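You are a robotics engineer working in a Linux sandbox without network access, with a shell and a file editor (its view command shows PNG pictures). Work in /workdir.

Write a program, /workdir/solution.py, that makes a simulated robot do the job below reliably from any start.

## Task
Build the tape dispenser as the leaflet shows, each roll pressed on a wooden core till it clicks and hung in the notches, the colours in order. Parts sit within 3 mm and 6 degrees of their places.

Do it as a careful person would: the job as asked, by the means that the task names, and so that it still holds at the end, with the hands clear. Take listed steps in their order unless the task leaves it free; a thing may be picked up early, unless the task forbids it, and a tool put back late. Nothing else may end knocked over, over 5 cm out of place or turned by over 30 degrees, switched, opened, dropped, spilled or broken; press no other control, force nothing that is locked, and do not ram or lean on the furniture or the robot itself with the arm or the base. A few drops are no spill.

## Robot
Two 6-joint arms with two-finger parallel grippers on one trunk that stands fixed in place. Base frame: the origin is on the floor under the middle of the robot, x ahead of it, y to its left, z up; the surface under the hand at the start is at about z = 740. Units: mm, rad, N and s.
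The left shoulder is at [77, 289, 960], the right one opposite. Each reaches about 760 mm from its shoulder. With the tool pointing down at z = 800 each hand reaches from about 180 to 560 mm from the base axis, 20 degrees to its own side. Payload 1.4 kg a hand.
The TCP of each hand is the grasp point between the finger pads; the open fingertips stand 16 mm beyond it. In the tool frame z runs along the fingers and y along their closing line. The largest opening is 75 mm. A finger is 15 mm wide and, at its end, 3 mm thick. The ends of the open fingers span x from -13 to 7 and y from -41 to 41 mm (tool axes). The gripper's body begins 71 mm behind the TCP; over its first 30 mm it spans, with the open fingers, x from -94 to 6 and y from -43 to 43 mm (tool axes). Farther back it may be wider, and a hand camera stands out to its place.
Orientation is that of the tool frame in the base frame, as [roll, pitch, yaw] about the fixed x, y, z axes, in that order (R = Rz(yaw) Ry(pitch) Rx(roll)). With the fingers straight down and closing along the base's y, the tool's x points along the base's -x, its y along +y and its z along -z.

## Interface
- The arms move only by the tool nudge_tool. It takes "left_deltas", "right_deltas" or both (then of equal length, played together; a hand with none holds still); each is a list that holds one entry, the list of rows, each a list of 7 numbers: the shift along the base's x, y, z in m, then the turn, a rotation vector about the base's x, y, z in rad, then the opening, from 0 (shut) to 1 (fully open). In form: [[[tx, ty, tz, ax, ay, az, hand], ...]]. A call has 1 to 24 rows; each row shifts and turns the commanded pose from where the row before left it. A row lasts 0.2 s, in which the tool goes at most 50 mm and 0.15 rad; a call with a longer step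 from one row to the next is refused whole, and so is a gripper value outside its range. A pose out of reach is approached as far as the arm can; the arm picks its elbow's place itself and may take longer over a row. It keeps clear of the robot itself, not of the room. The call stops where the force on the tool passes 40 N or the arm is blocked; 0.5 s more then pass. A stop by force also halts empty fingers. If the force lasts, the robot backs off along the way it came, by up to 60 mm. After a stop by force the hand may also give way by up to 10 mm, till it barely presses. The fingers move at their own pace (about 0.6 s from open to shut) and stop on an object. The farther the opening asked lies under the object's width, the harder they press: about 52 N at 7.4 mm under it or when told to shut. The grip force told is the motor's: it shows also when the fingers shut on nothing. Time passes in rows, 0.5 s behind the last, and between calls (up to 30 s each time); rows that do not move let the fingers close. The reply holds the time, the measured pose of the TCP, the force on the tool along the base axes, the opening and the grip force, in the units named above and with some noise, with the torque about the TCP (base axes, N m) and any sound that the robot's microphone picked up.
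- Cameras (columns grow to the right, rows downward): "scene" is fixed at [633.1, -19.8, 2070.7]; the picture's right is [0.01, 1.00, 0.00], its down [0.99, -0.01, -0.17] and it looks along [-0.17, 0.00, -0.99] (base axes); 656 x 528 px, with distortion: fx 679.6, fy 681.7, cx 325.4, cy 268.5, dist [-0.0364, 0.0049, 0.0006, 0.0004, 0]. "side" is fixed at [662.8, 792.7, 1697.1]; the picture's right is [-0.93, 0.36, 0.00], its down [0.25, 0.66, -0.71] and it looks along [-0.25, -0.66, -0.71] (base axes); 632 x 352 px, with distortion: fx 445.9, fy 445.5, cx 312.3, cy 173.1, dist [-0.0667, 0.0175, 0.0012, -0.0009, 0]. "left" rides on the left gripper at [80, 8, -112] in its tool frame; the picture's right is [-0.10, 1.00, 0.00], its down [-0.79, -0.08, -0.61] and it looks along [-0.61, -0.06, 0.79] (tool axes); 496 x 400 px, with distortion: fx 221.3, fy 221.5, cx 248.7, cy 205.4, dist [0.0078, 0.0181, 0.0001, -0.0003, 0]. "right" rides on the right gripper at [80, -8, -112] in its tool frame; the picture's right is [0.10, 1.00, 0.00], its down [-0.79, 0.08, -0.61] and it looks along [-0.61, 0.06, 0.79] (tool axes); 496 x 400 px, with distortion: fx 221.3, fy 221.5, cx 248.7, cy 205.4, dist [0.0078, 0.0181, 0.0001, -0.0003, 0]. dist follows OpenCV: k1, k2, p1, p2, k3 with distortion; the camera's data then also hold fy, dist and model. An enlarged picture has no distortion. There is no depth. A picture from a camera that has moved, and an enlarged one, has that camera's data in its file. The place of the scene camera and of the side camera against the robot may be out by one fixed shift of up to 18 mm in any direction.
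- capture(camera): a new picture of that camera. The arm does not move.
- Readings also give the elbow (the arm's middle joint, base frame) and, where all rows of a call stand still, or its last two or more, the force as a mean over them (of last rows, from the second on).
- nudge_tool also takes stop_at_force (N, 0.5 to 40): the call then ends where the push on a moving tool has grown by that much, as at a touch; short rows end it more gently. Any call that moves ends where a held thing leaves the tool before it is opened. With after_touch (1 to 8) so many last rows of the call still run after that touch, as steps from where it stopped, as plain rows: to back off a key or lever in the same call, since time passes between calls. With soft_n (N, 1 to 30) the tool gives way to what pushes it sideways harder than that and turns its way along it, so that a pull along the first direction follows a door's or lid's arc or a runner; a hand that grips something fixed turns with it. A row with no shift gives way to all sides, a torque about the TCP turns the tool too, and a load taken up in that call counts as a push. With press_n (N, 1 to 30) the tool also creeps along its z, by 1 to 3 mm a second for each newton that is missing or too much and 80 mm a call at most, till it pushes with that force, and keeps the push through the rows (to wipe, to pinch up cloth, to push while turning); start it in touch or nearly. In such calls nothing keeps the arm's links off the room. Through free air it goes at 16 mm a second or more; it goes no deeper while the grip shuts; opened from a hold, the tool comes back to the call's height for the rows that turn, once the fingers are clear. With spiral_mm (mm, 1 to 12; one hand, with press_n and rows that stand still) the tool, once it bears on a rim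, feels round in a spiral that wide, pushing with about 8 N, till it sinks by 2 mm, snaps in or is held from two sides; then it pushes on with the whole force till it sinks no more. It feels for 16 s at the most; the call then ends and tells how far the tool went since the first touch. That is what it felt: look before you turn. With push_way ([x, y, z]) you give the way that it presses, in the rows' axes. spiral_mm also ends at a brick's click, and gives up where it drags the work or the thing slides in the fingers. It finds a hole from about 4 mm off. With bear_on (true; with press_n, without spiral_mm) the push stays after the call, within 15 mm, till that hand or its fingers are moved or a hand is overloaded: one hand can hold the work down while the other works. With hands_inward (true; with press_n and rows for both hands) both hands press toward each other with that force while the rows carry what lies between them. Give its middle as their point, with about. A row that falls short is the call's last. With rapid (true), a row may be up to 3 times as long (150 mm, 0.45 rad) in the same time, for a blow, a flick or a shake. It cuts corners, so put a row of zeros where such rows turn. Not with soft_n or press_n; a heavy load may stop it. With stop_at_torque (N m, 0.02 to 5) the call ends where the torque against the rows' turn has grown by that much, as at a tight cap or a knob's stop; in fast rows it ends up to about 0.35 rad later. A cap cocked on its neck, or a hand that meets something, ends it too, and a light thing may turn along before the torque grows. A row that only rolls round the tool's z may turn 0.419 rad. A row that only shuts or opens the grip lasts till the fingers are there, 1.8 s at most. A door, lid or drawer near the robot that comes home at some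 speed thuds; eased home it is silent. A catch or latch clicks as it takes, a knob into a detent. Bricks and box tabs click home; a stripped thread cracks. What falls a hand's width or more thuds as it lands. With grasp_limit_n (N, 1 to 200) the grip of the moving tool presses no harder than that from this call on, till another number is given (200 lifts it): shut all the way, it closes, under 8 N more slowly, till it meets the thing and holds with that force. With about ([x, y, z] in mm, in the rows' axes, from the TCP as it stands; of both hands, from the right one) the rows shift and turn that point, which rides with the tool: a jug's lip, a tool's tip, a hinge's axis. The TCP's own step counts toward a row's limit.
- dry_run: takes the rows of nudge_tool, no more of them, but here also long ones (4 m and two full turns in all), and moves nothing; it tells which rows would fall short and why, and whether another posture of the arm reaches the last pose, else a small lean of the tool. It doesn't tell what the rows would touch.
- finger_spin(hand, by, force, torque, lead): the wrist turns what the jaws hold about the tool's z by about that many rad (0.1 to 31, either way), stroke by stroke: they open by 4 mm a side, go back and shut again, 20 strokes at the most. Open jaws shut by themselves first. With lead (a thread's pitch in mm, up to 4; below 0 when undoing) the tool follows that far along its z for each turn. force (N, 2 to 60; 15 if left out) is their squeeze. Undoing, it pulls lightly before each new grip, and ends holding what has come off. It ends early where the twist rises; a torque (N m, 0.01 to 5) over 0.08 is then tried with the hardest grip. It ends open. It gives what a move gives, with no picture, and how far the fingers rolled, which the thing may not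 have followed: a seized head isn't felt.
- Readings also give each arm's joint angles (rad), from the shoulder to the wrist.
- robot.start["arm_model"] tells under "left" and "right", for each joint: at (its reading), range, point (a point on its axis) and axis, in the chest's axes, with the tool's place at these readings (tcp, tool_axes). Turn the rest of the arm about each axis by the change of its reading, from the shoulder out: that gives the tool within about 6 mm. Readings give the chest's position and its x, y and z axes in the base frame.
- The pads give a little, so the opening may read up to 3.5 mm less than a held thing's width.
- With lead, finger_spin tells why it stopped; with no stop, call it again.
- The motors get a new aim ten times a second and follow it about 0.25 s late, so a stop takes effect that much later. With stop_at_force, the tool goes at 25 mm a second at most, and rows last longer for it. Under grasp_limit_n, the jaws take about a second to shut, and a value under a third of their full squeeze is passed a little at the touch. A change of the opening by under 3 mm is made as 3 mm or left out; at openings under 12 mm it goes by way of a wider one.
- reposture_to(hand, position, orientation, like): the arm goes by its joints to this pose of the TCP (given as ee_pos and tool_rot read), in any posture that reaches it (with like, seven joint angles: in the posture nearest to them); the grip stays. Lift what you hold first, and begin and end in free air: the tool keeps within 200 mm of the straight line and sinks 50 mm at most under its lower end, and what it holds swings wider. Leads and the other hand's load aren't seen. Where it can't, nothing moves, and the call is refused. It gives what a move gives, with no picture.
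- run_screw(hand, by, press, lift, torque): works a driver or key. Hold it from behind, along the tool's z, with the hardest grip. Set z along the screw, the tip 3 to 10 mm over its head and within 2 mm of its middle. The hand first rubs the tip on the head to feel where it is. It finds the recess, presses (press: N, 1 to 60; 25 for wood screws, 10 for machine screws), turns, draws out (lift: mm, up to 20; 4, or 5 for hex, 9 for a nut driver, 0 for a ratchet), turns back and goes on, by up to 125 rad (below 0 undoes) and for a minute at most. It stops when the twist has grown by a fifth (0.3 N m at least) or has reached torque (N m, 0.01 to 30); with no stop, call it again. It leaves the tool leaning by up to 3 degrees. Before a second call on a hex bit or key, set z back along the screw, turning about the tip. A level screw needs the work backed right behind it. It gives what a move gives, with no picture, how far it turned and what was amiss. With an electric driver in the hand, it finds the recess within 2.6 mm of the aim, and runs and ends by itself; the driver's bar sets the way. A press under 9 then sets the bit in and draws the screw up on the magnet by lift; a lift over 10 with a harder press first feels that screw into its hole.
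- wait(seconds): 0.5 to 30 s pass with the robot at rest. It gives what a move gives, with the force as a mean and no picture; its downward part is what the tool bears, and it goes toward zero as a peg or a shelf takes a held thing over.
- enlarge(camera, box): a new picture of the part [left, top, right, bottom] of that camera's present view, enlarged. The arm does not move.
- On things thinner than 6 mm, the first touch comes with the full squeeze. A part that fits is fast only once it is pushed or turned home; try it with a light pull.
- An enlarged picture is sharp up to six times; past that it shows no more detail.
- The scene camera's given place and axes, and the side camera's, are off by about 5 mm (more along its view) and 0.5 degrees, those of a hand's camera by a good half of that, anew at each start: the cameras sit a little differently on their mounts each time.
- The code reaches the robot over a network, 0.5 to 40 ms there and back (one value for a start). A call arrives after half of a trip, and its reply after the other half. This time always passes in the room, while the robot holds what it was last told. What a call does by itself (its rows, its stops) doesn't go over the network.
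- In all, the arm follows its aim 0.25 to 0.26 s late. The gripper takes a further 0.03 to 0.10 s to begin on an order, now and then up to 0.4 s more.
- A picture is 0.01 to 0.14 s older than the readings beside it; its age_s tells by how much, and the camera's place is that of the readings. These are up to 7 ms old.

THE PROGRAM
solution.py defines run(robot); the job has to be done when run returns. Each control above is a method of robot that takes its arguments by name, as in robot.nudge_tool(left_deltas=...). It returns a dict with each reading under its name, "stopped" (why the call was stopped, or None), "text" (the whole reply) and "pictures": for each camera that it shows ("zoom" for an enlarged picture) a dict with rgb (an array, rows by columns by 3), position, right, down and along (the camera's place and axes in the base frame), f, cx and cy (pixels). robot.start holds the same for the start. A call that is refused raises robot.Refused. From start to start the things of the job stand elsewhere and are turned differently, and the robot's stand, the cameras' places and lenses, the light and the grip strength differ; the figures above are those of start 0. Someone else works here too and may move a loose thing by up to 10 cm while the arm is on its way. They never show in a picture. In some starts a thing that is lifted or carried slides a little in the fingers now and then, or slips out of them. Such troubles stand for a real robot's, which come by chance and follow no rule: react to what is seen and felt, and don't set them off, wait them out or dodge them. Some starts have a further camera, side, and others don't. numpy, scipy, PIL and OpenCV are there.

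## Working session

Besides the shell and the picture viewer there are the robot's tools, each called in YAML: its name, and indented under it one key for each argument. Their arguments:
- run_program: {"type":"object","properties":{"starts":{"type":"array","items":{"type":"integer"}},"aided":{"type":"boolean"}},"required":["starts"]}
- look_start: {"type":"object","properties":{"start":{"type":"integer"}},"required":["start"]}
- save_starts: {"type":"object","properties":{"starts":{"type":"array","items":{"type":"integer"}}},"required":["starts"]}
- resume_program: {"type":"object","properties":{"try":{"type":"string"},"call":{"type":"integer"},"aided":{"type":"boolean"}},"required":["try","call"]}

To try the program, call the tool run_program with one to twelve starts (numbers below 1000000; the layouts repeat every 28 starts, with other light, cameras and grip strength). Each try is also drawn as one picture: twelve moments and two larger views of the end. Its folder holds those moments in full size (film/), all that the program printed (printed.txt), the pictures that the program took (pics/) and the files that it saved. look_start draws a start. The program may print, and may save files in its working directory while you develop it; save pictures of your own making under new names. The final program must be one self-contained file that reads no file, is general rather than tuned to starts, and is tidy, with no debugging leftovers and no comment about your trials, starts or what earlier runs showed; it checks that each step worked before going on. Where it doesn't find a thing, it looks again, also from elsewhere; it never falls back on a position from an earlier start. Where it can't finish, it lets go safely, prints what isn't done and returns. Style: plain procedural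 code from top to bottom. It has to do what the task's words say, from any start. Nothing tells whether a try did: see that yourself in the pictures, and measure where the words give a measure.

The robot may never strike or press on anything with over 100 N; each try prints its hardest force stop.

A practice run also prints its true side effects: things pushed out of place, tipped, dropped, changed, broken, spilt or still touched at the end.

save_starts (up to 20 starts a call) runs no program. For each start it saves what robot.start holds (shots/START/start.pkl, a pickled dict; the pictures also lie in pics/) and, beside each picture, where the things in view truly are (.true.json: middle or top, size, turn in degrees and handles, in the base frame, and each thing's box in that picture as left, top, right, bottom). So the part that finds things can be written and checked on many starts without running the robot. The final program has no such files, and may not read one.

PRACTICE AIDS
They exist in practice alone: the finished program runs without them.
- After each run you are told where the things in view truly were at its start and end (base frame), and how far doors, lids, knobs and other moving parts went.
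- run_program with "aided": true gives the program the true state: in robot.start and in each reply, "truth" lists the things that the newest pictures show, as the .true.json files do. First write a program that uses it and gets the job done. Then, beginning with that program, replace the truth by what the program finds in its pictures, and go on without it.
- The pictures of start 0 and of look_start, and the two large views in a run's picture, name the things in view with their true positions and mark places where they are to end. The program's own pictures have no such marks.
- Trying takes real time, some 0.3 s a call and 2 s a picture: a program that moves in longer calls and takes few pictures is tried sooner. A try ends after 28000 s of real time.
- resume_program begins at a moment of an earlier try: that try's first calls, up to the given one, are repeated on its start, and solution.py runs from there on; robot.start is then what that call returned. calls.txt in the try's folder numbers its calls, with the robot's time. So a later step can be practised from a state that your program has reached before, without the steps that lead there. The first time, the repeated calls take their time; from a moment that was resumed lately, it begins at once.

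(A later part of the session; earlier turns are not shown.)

View /workdir/tmp/m0.png

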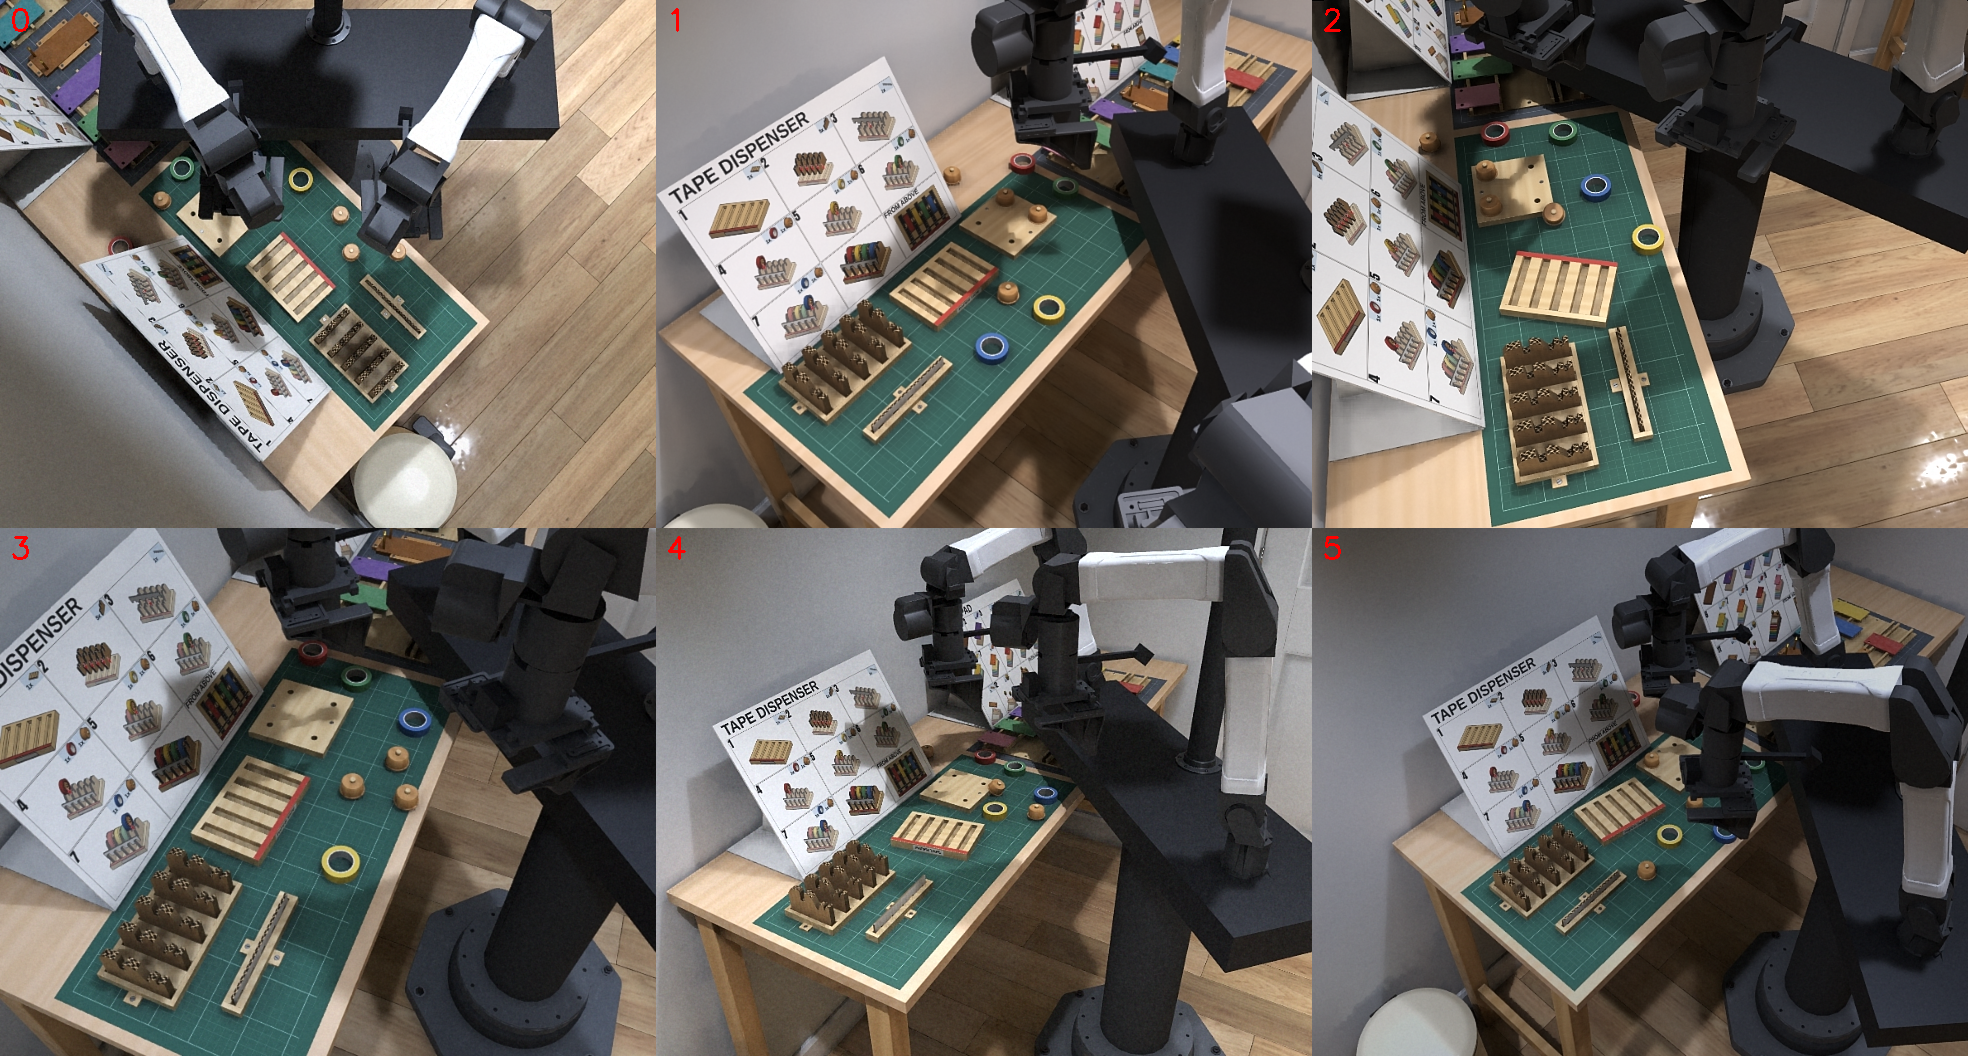

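View /workdir/tmp/m1.png

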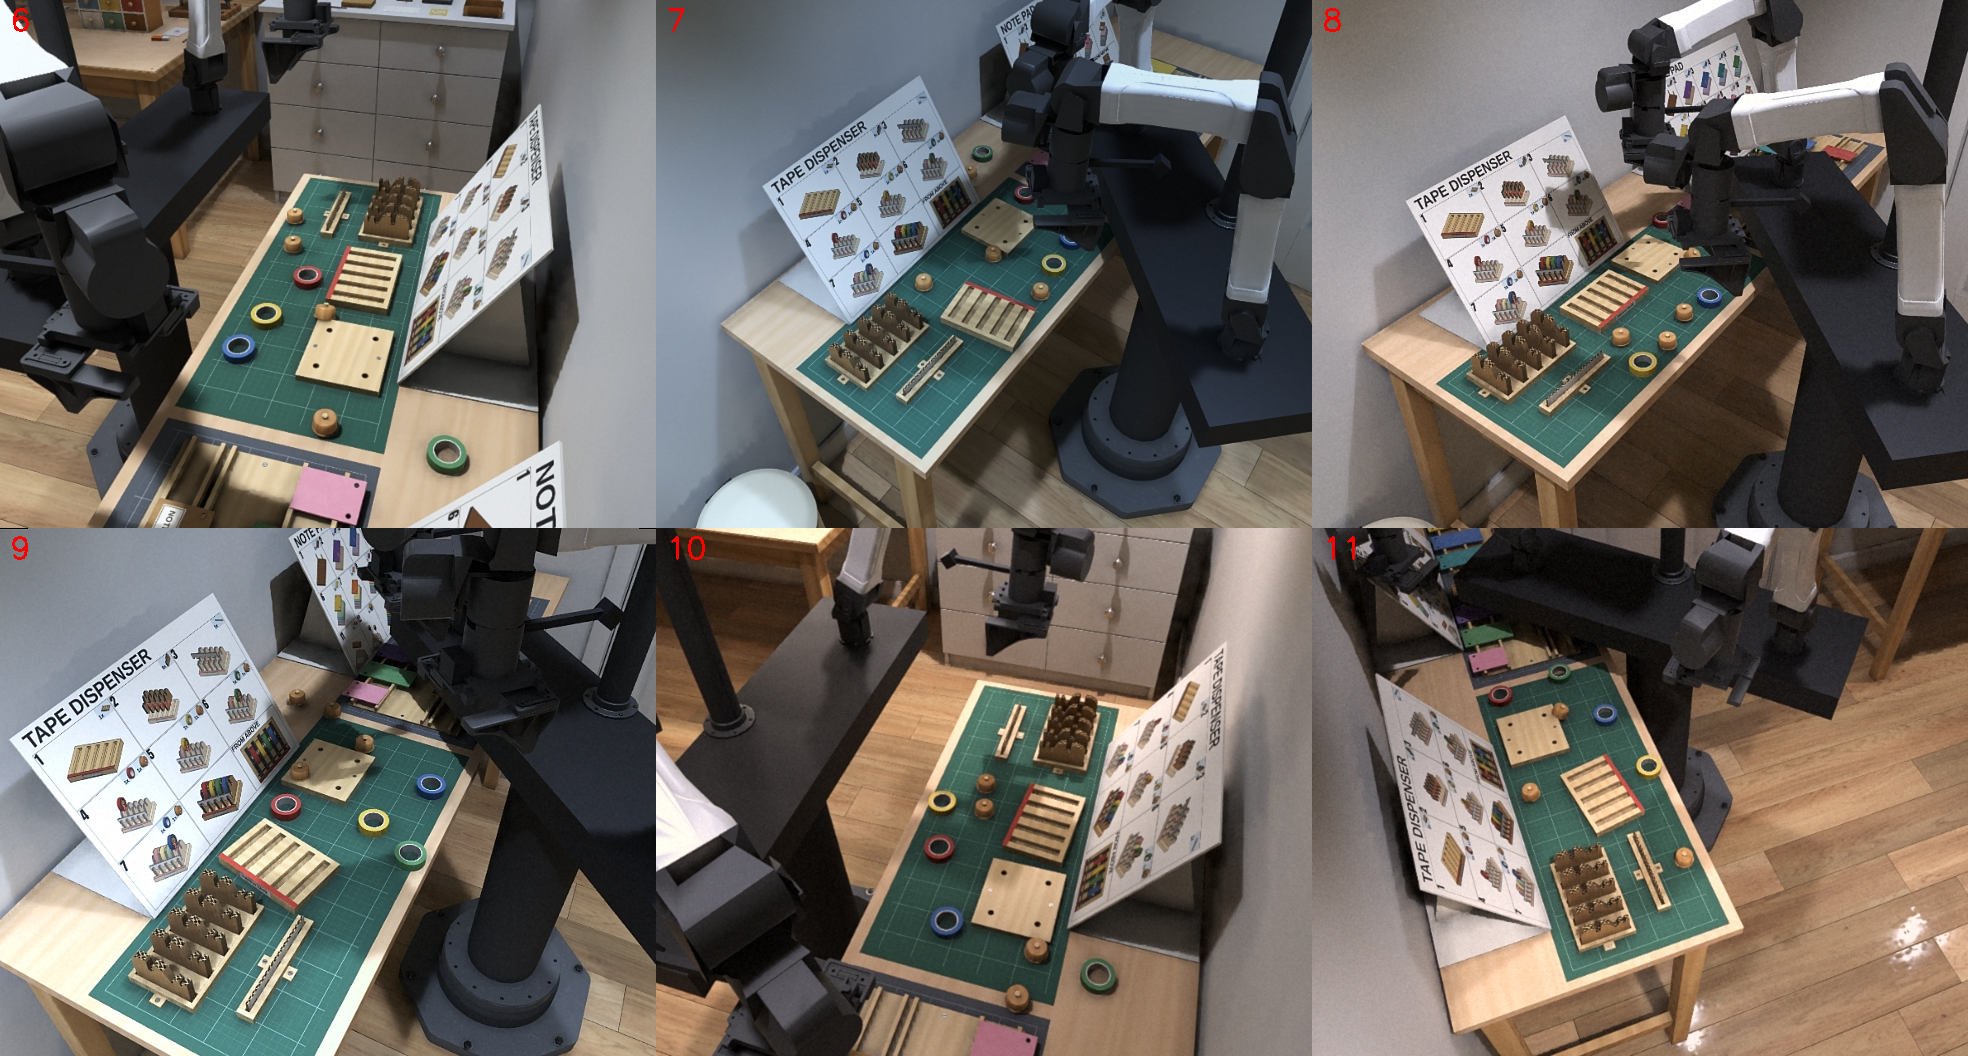

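View /workdir/tmp/m2.png

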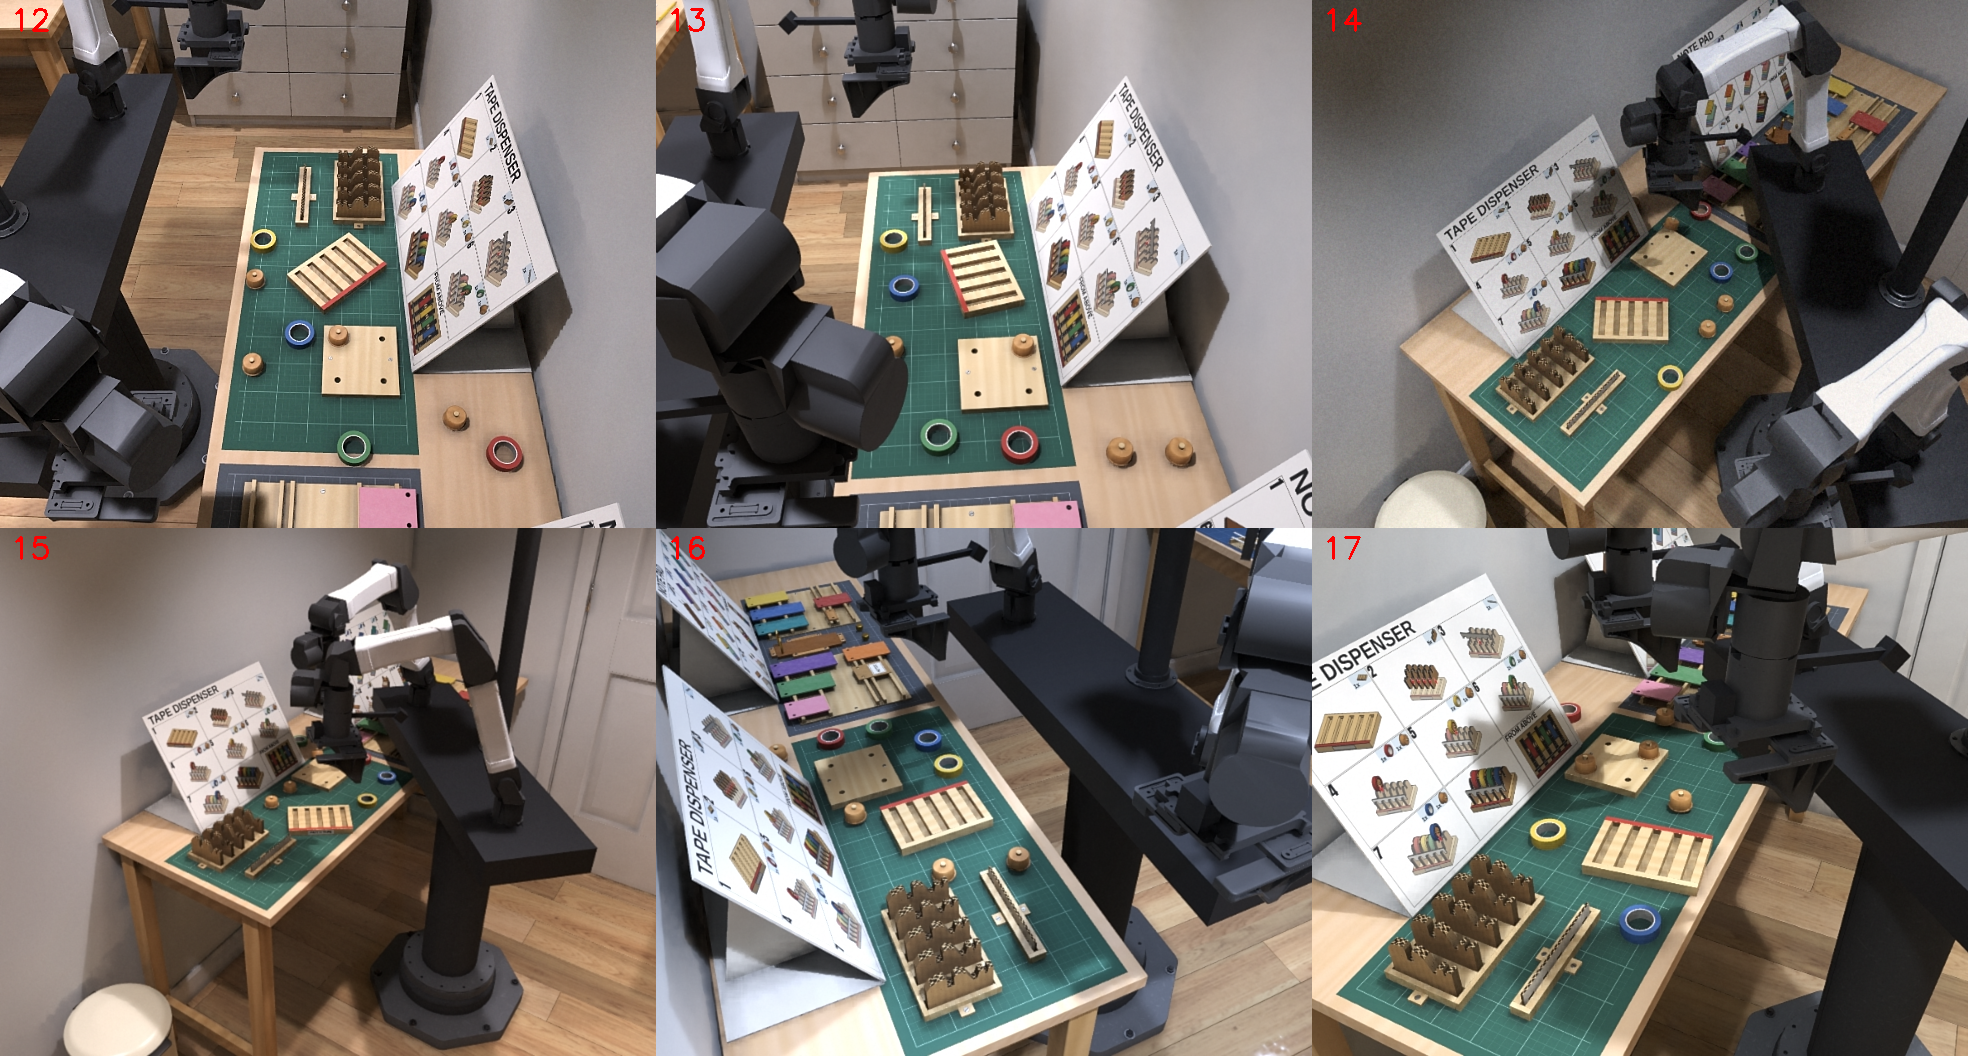

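View /workdir/tmp/m3.png

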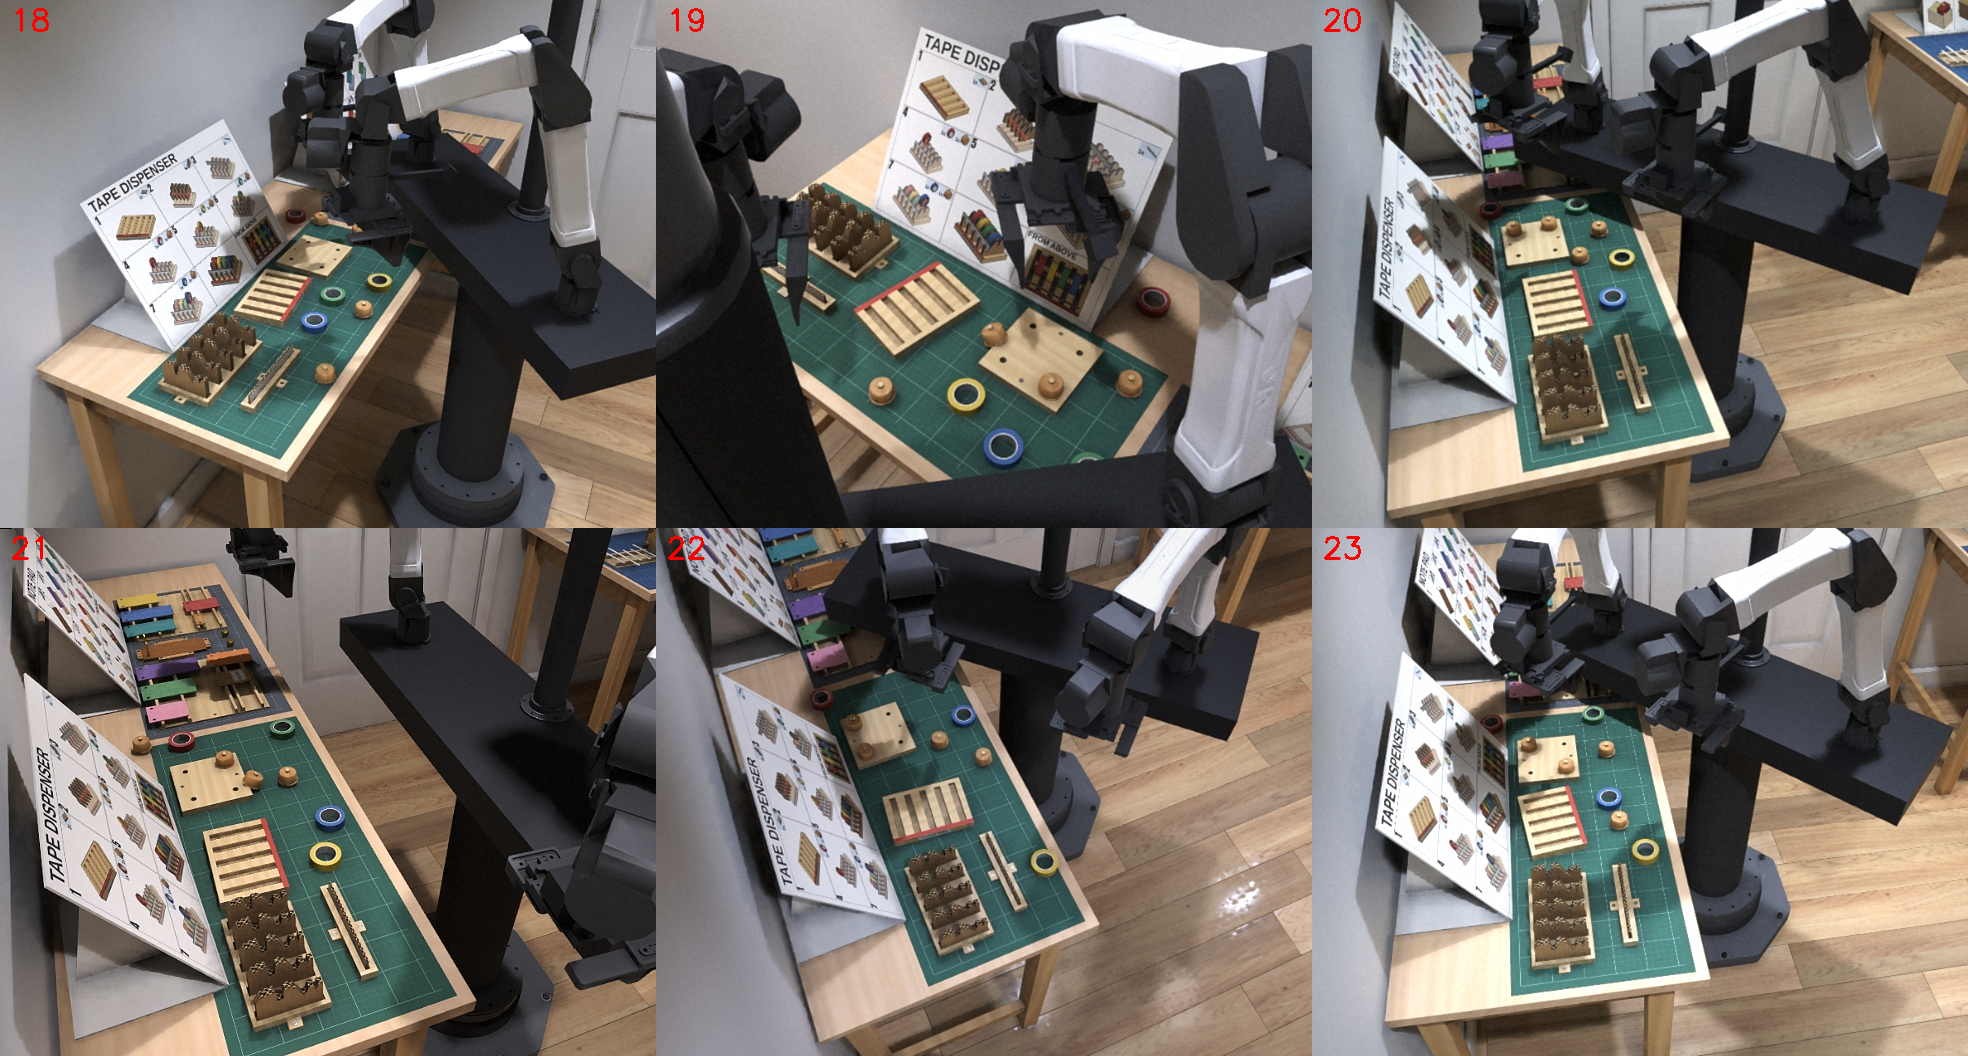

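View /workdir/tmp/m4.png

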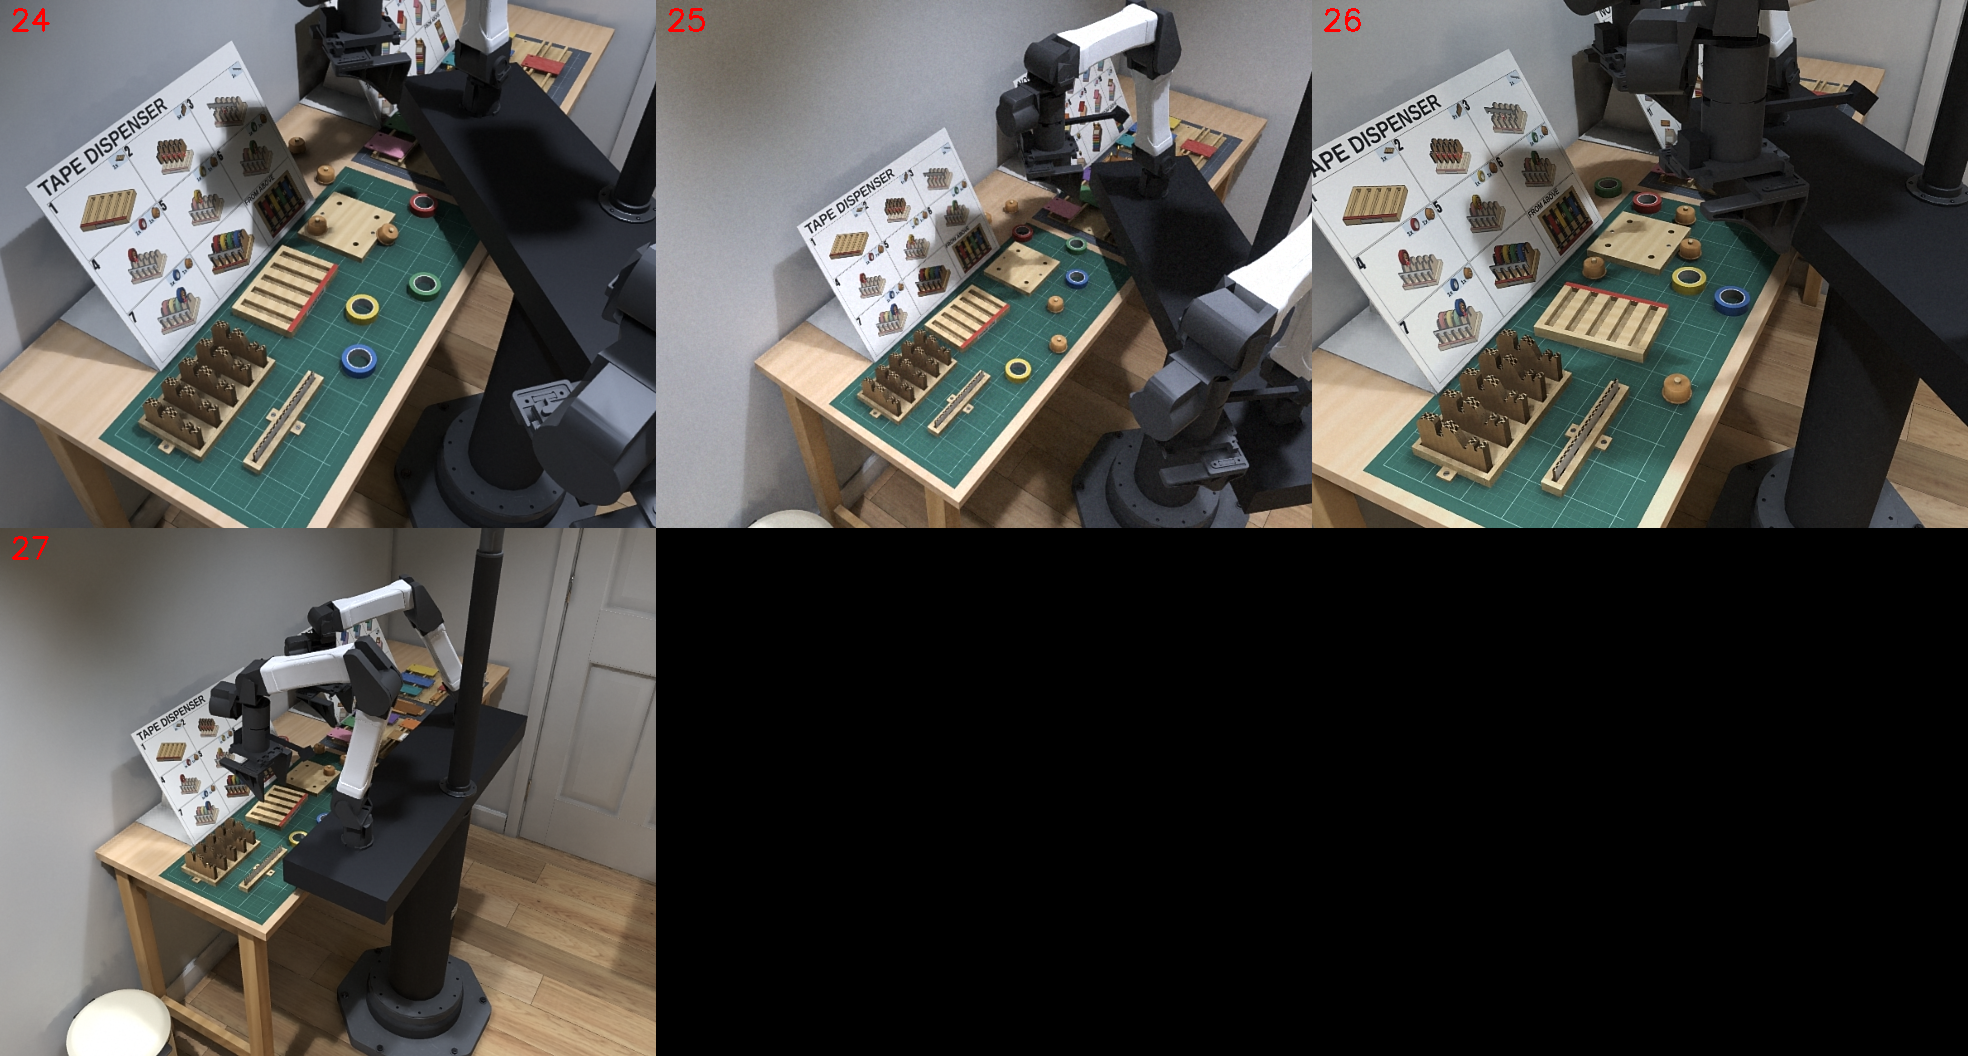

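```bash
cd /workdir; cat > solution.py <<'E'
import pickle, cv2
def run(robot):
    boxes={'a':[0,110,130,250],'b':[80,70,210,200],'c':[30,200,160,370],'d':[130,130,280,300],'e':[190,170,280,270],'f':[130,200,220,290],
      'g':[70,320,230,490],'h':[190,370,300,500],'i':[260,280,410,370],'j':[250,200,390,300],'k':[295,370,365,425],'l':[345,250,395,295]}
    for k,b in boxes.items():
        r=robot.enlarge(camera='scene',box=b)
        p=r['pictures']['zoom']
        print(k,{kk:(vv if kk!='rgb' else vv.shape) for kk,vv in p.items()})
        cv2.imwrite(f'z_{k}.png',p['rgb'][...,::-1])
    print(r['text']); print(r.keys())
    print([a for a in dir(robot) if not a.startswith('__')])
    print(robot.start.get('truth'))
E
```

```text
(no output)
```

run_program:
  starts: [17]
  aided: true

```text
start 17: the program ran to its end; ended at 1 s after 12 calls; force stops 0; side effects: none; picture: runs/003_start17/film.png
truly, at the start (base frame, mm): dispenser base middle [401.0, -71.0, 748.0], turned -36.0 degrees; notched cheek middle [694.0, 37.0, 772.0], turned -135.0 degrees; notched cheek middle [669.0, 11.0, 772.0], turned -135.0 degrees; notched cheek middle [643.0, -14.0, 772.0], turned -135.0 degrees; notched cheek middle [618.0, -40.0, 772.0], turned -135.0 degrees; notched cheek middle [593.0, -65.0, 772.0], turned -135.0 degrees; combed rail middle [555.0, 53.0, 757.0], turned -135.0 degrees; wooden core middle [424.0, -285.0, 761.0], turned -135.0 degrees; wooden core middle [252.0, -386.0, 754.0], turned -59.0 degrees; wooden core middle [319.0, -158.0, 754.0], turned 158.0 degrees; wooden core middle [319.0, -288.0, 761.0], turned -135.0 degrees; red tape roll middle [404.0, -465.0, 747.0], turned -98.0 degrees; yellow tape roll middle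 [514.0, -157.0, 747.0], turned -36.0 degrees; green tape roll middle [195.0, -292.0, 747.0], turned -143.0 degrees; blue tape roll middle [453.0, 38.0, 747.0], turned 21.0 degrees; leaflet middle [623.0, -283.0, 873.0], turned -135.0 degrees
truly, at the end (base frame, mm): dispenser base middle [401.0, -71.0, 748.0], turned -36.0 degrees; notched cheek middle [694.0, 37.0, 772.0], turned -135.0 degrees; notched cheek middle [669.0, 11.0, 772.0], turned -135.0 degrees; notched cheek middle [643.0, -14.0, 772.0], turned -135.0 degrees; notched cheek middle [618.0, -40.0, 772.0], turned -135.0 degrees; notched cheek middle [593.0, -65.0, 772.0], turned -135.0 degrees; combed rail middle [555.0, 53.0, 757.0], turned -135.0 degrees; wooden core middle [424.0, -285.0, 761.0], turned -135.0 degrees; wooden core middle [252.0, -386.0, 754.0], turned -59.0 degrees; wooden core middle [319.0, -158.0, 754.0], turned 158.0 degrees; wooden core middle [319.0, -288.0, 761.0], turned -135.0 degrees; red tape roll middle [404.0, -465.0, 747.0], turned -98.0 degrees; yellow tape roll middle [514.0, -157.0, 747.0], turned -36.0 degrees; green tape roll middle [195.0, -292.0, 747.0], turned -143.0 degrees; blue tape roll middle [453.0, 38.0, 747.0], turned 21.0 degrees; leaflet middle [623.0, -283.0, 873.0], turned -135.0 degrees
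527, 656, 3)}
11.77 times; it has an f, cx and cy of its own
dict_keys(['stopped', 'text', '11.77 times; it has an f, cx and cy of its own', 'truth', 'pictures'])
['Refused', '_answer', '_n', 'start']
[{'name': 'dispenser base', 'centre': [401.0, -71.0, 748.0], 'size': [150.0, 101.0, 16.0], 'yaw': -36.0, 'tilt': 0, 'foot_top_z': [740.0, 756.0]}, {'name': 'notched cheek', 'centre': [694.0, 37.0, 772.0], 'size': [10.0, 84.0, 53.0], 'yaw': -135.0, 'tilt': 0, 'foot_top_z': [746.0, 799.0]}, {'name': 'notched cheek', 'centre': [669.0, 11.0, 772.0], 'size': [10.0, 84.0, 53.0], 'yaw': -135.0, 'tilt': 0, 'foot_top_z': [746.0, 799.0]}, {'name': 'notched cheek', 'centre': [643.0, -14.0, 772.0], 'size': [10.0, 84.0, 53.0], 'yaw': -135.0, 'tilt': 0, 'foot_top_z': [746.0, 799.0]}, {'name': 'notched cheek', 'centre': [618.0, -40.0, 772.0], 'size': [10.0, 84.0, 53.0], 'yaw': -135.0, 'tilt': 0, 'foot_top_z': [746.0, 799.0]}, {'name': 'notched cheek', 'centre': [593.0, -65.0, 772.0], 'size': [10.0, 84.0, 53.0], 'yaw': -135.0, 'tilt': 0, 'foot_top_z': [746.0, 799.0]}, {'name': 'combed rail', 'centre': [555.0, 53.0, 757.0], 'size': [142.0, 3.0, 22.0], 'yaw': -135.0, 'tilt': 0, 'foot_top_z': [746.0, 768.0]}, {'name': 'wooden core', 'centre': [424.0, -285.0, 761.0], 'size': [35.0, 35.0, 28.0], 'yaw': -135.0, 'tilt': 0, 'foot_top_z': [747.0, 775.0]}, {'name': 'wooden core', 'centre': [252.0, -386.0, 754.0], 'size': [35.0, 35.0, 28.0], 'yaw': -59.0, 'tilt': 0, 'foot_top_z': [740.0, 768.0]}, {'name': 'wooden core', 'centre': [319.0, -158.0, 754.0], 'size': [35.0, 35.0, 28.0], 'yaw': 158.0, 'tilt': 0, 'foot_top_z': [740.0, 768.0]}, {'name': 'wooden core', 'centre': [319.0, -288.0, 761.0], 'size': [35.0, 35.0, 28.0], 'yaw': -135.0, 'tilt': 0, 'foot_top_z': [747.0, 775.0]}, {'name': 'red tape roll',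 'centre': [404.0, -465.0, 747.0], 'size': [48.0, 48.0, 15.0], 'yaw': -98.0, 'tilt': 0, 'foot_top_z': [740.0, 755.0]}, {'name': 'yellow tape roll', 'centre': [514.0, -157.0, 747.0], 'size': [48.0, 48.0, 15.0], 'yaw': -36.0, 'tilt': 0, 'foot_top_z': [740.0, 755.0]}, {'name': 'green tape roll', 'centre': [195.0, -292.0, 747.0], 'size': [48.0, 48.0, 15.0], 'yaw': -143.0, 'tilt': 0, 'foot_top_z': [740.0, 755.0]}, {'name': 'blue tape roll', 'centre': [453.0, 38.0, 747.0], 'size': [48.0, 48.0, 15.0], 'yaw': 21.0, 'tilt': 0, 'foot_top_z': [740.0, 755.0]}, {'name': 'leaflet', 'centre': [623.0, -283.0, 873.0], 'size': [420.0, 193.0, 265.0], 'yaw': -135.0, 'tilt': 0, 'foot_top_z': [740.0, 1005.0]}]
```

```bash
cd /workdir; ls -R runs/003_start17 | head -60; head -5 runs/003_start17/printed.txt; cat runs/003_start17/calls.txt | head -3; cd runs/003_start17; python3 -c "
import cv2,numpy as np,glob
def g(k):
    f=glob.glob(f'**/z_{k}.png',recursive=True)[0]
    im=cv2.imread(f); s=640/max(im.shape[:2]); im=cv2.resize(im,None,fx=s,fy=s); o=np.zeros((640,640,3),'u1'); o[:im.shape[0],:im.shape[1]]=im; return o
cv2.imwrite('/workdir/tmp/a.png',np.vstack([np.hstack([g(k) for k in 'abc']),np.hstack([g(k) for k in 'def'])]))
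cv2.imwrite('/workdir/tmp/b.png',np.vstack([np.hstack([g(k) for k in 'ghi']),np.hstack([g(k) for k in 'jkl'])]))
"
```

```text
runs/003_start17:
calls.txt
film
film.png
pics
printed.txt
solution.py
z_a.png
z_b.png
z_c.png
z_d.png
z_e.png
z_f.png
z_g.png
z_h.png
z_i.png
z_j.png
z_k.png
z_l.png

runs/003_start17/film:
00_0s.png
01_0s.png
02_0s.png
03_0s.png
04_0s.png
05_0s.png
06_1s.png
07_1s.png
08_1s.png
09_1s.png
10_1s.png
11_1s.png

runs/003_start17/pics:
000_left.json
000_left.png
000_right.json
000_right.png
000_scene.json
000_scene.png
000_side.json
000_side.png
001_zoom.json
001_zoom.png
002_zoom.json
002_zoom.png
003_zoom.json
003_zoom.png
004_zoom.json
004_zoom.png
005_zoom.json
005_zoom.png
006_zoom.json
006_zoom.png
007_zoom.json
007_zoom.png
008_zoom.json
008_zoom.png
009_zoom.json
a {'position': array([ 637.4,  544.4, 1349.3]), 'right': array([-0.9385,  0.3452,  0.    ]), 'down': array([ 0.2092,  0.5689, -0.7954]), 'along': array([-0.2746, -0.7465, -0.6061]), 'f': 2484.0, 'cx': 1261.9, 'cy': 596.3, 'age_s': 0.096, 'rgb': (527, 656, 3)}
b {'position': array([ 637.4,  544.4, 1349.3]), 'right': array([-0.9385,  0.3452,  0.    ]), 'down': array([ 0.2092,  0.5689, -0.7954]), 'along': array([-0.2746, -0.7465, -0.6061]), 'f': 2677.1, 'cx': 1057.8, 'cy': 802.3, 'age_s': 0.089, 'rgb': (527, 656, 3)}
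c {'position': array([ 637.4,  544.4, 1349.3]), 'right': array([-0.9385,  0.3452,  0.    ]), 'down': array([ 0.2092,  0.5689, -0.7954]), 'along': array([-0.2746, -0.7465, -0.6061]), 'f': 2055.9, 'cx': 1043.5, 'cy': 212.6, 'age_s': 0.082, 'rgb': (527, 656, 3)}
d {'position': array([ 637.4,  544.4, 1349.3]), 'right': array([-0.9385,  0.3452,  0.    ]), 'down': array([ 0.2092,  0.5689, -0.7954]), 'along': array([-0.2746, -0.7465, -0.6061]), 'f': 2062.9, 'cx': 702.3, 'cy': 429.9, 'age_s': 0.075, 'rgb': (527, 656, 3)}
e {'position': array([ 637.4,  544.4, 1349.3]), 'right': array([-0.9385,  0.3452,  0.    ]), 'down': array([ 0.2092,  0.5689, -0.7954]), 'along': array([-0.2746, -0.7465, -0.6061]), 'f': 3514.6, 'cx': 805.8, 'cy': 519.4, 'age_s': 0.068, 'rgb': (527, 656, 3)}
1 0.0 s enlarge
2 0.1 s enlarge
3 0.2 s enlarge
```

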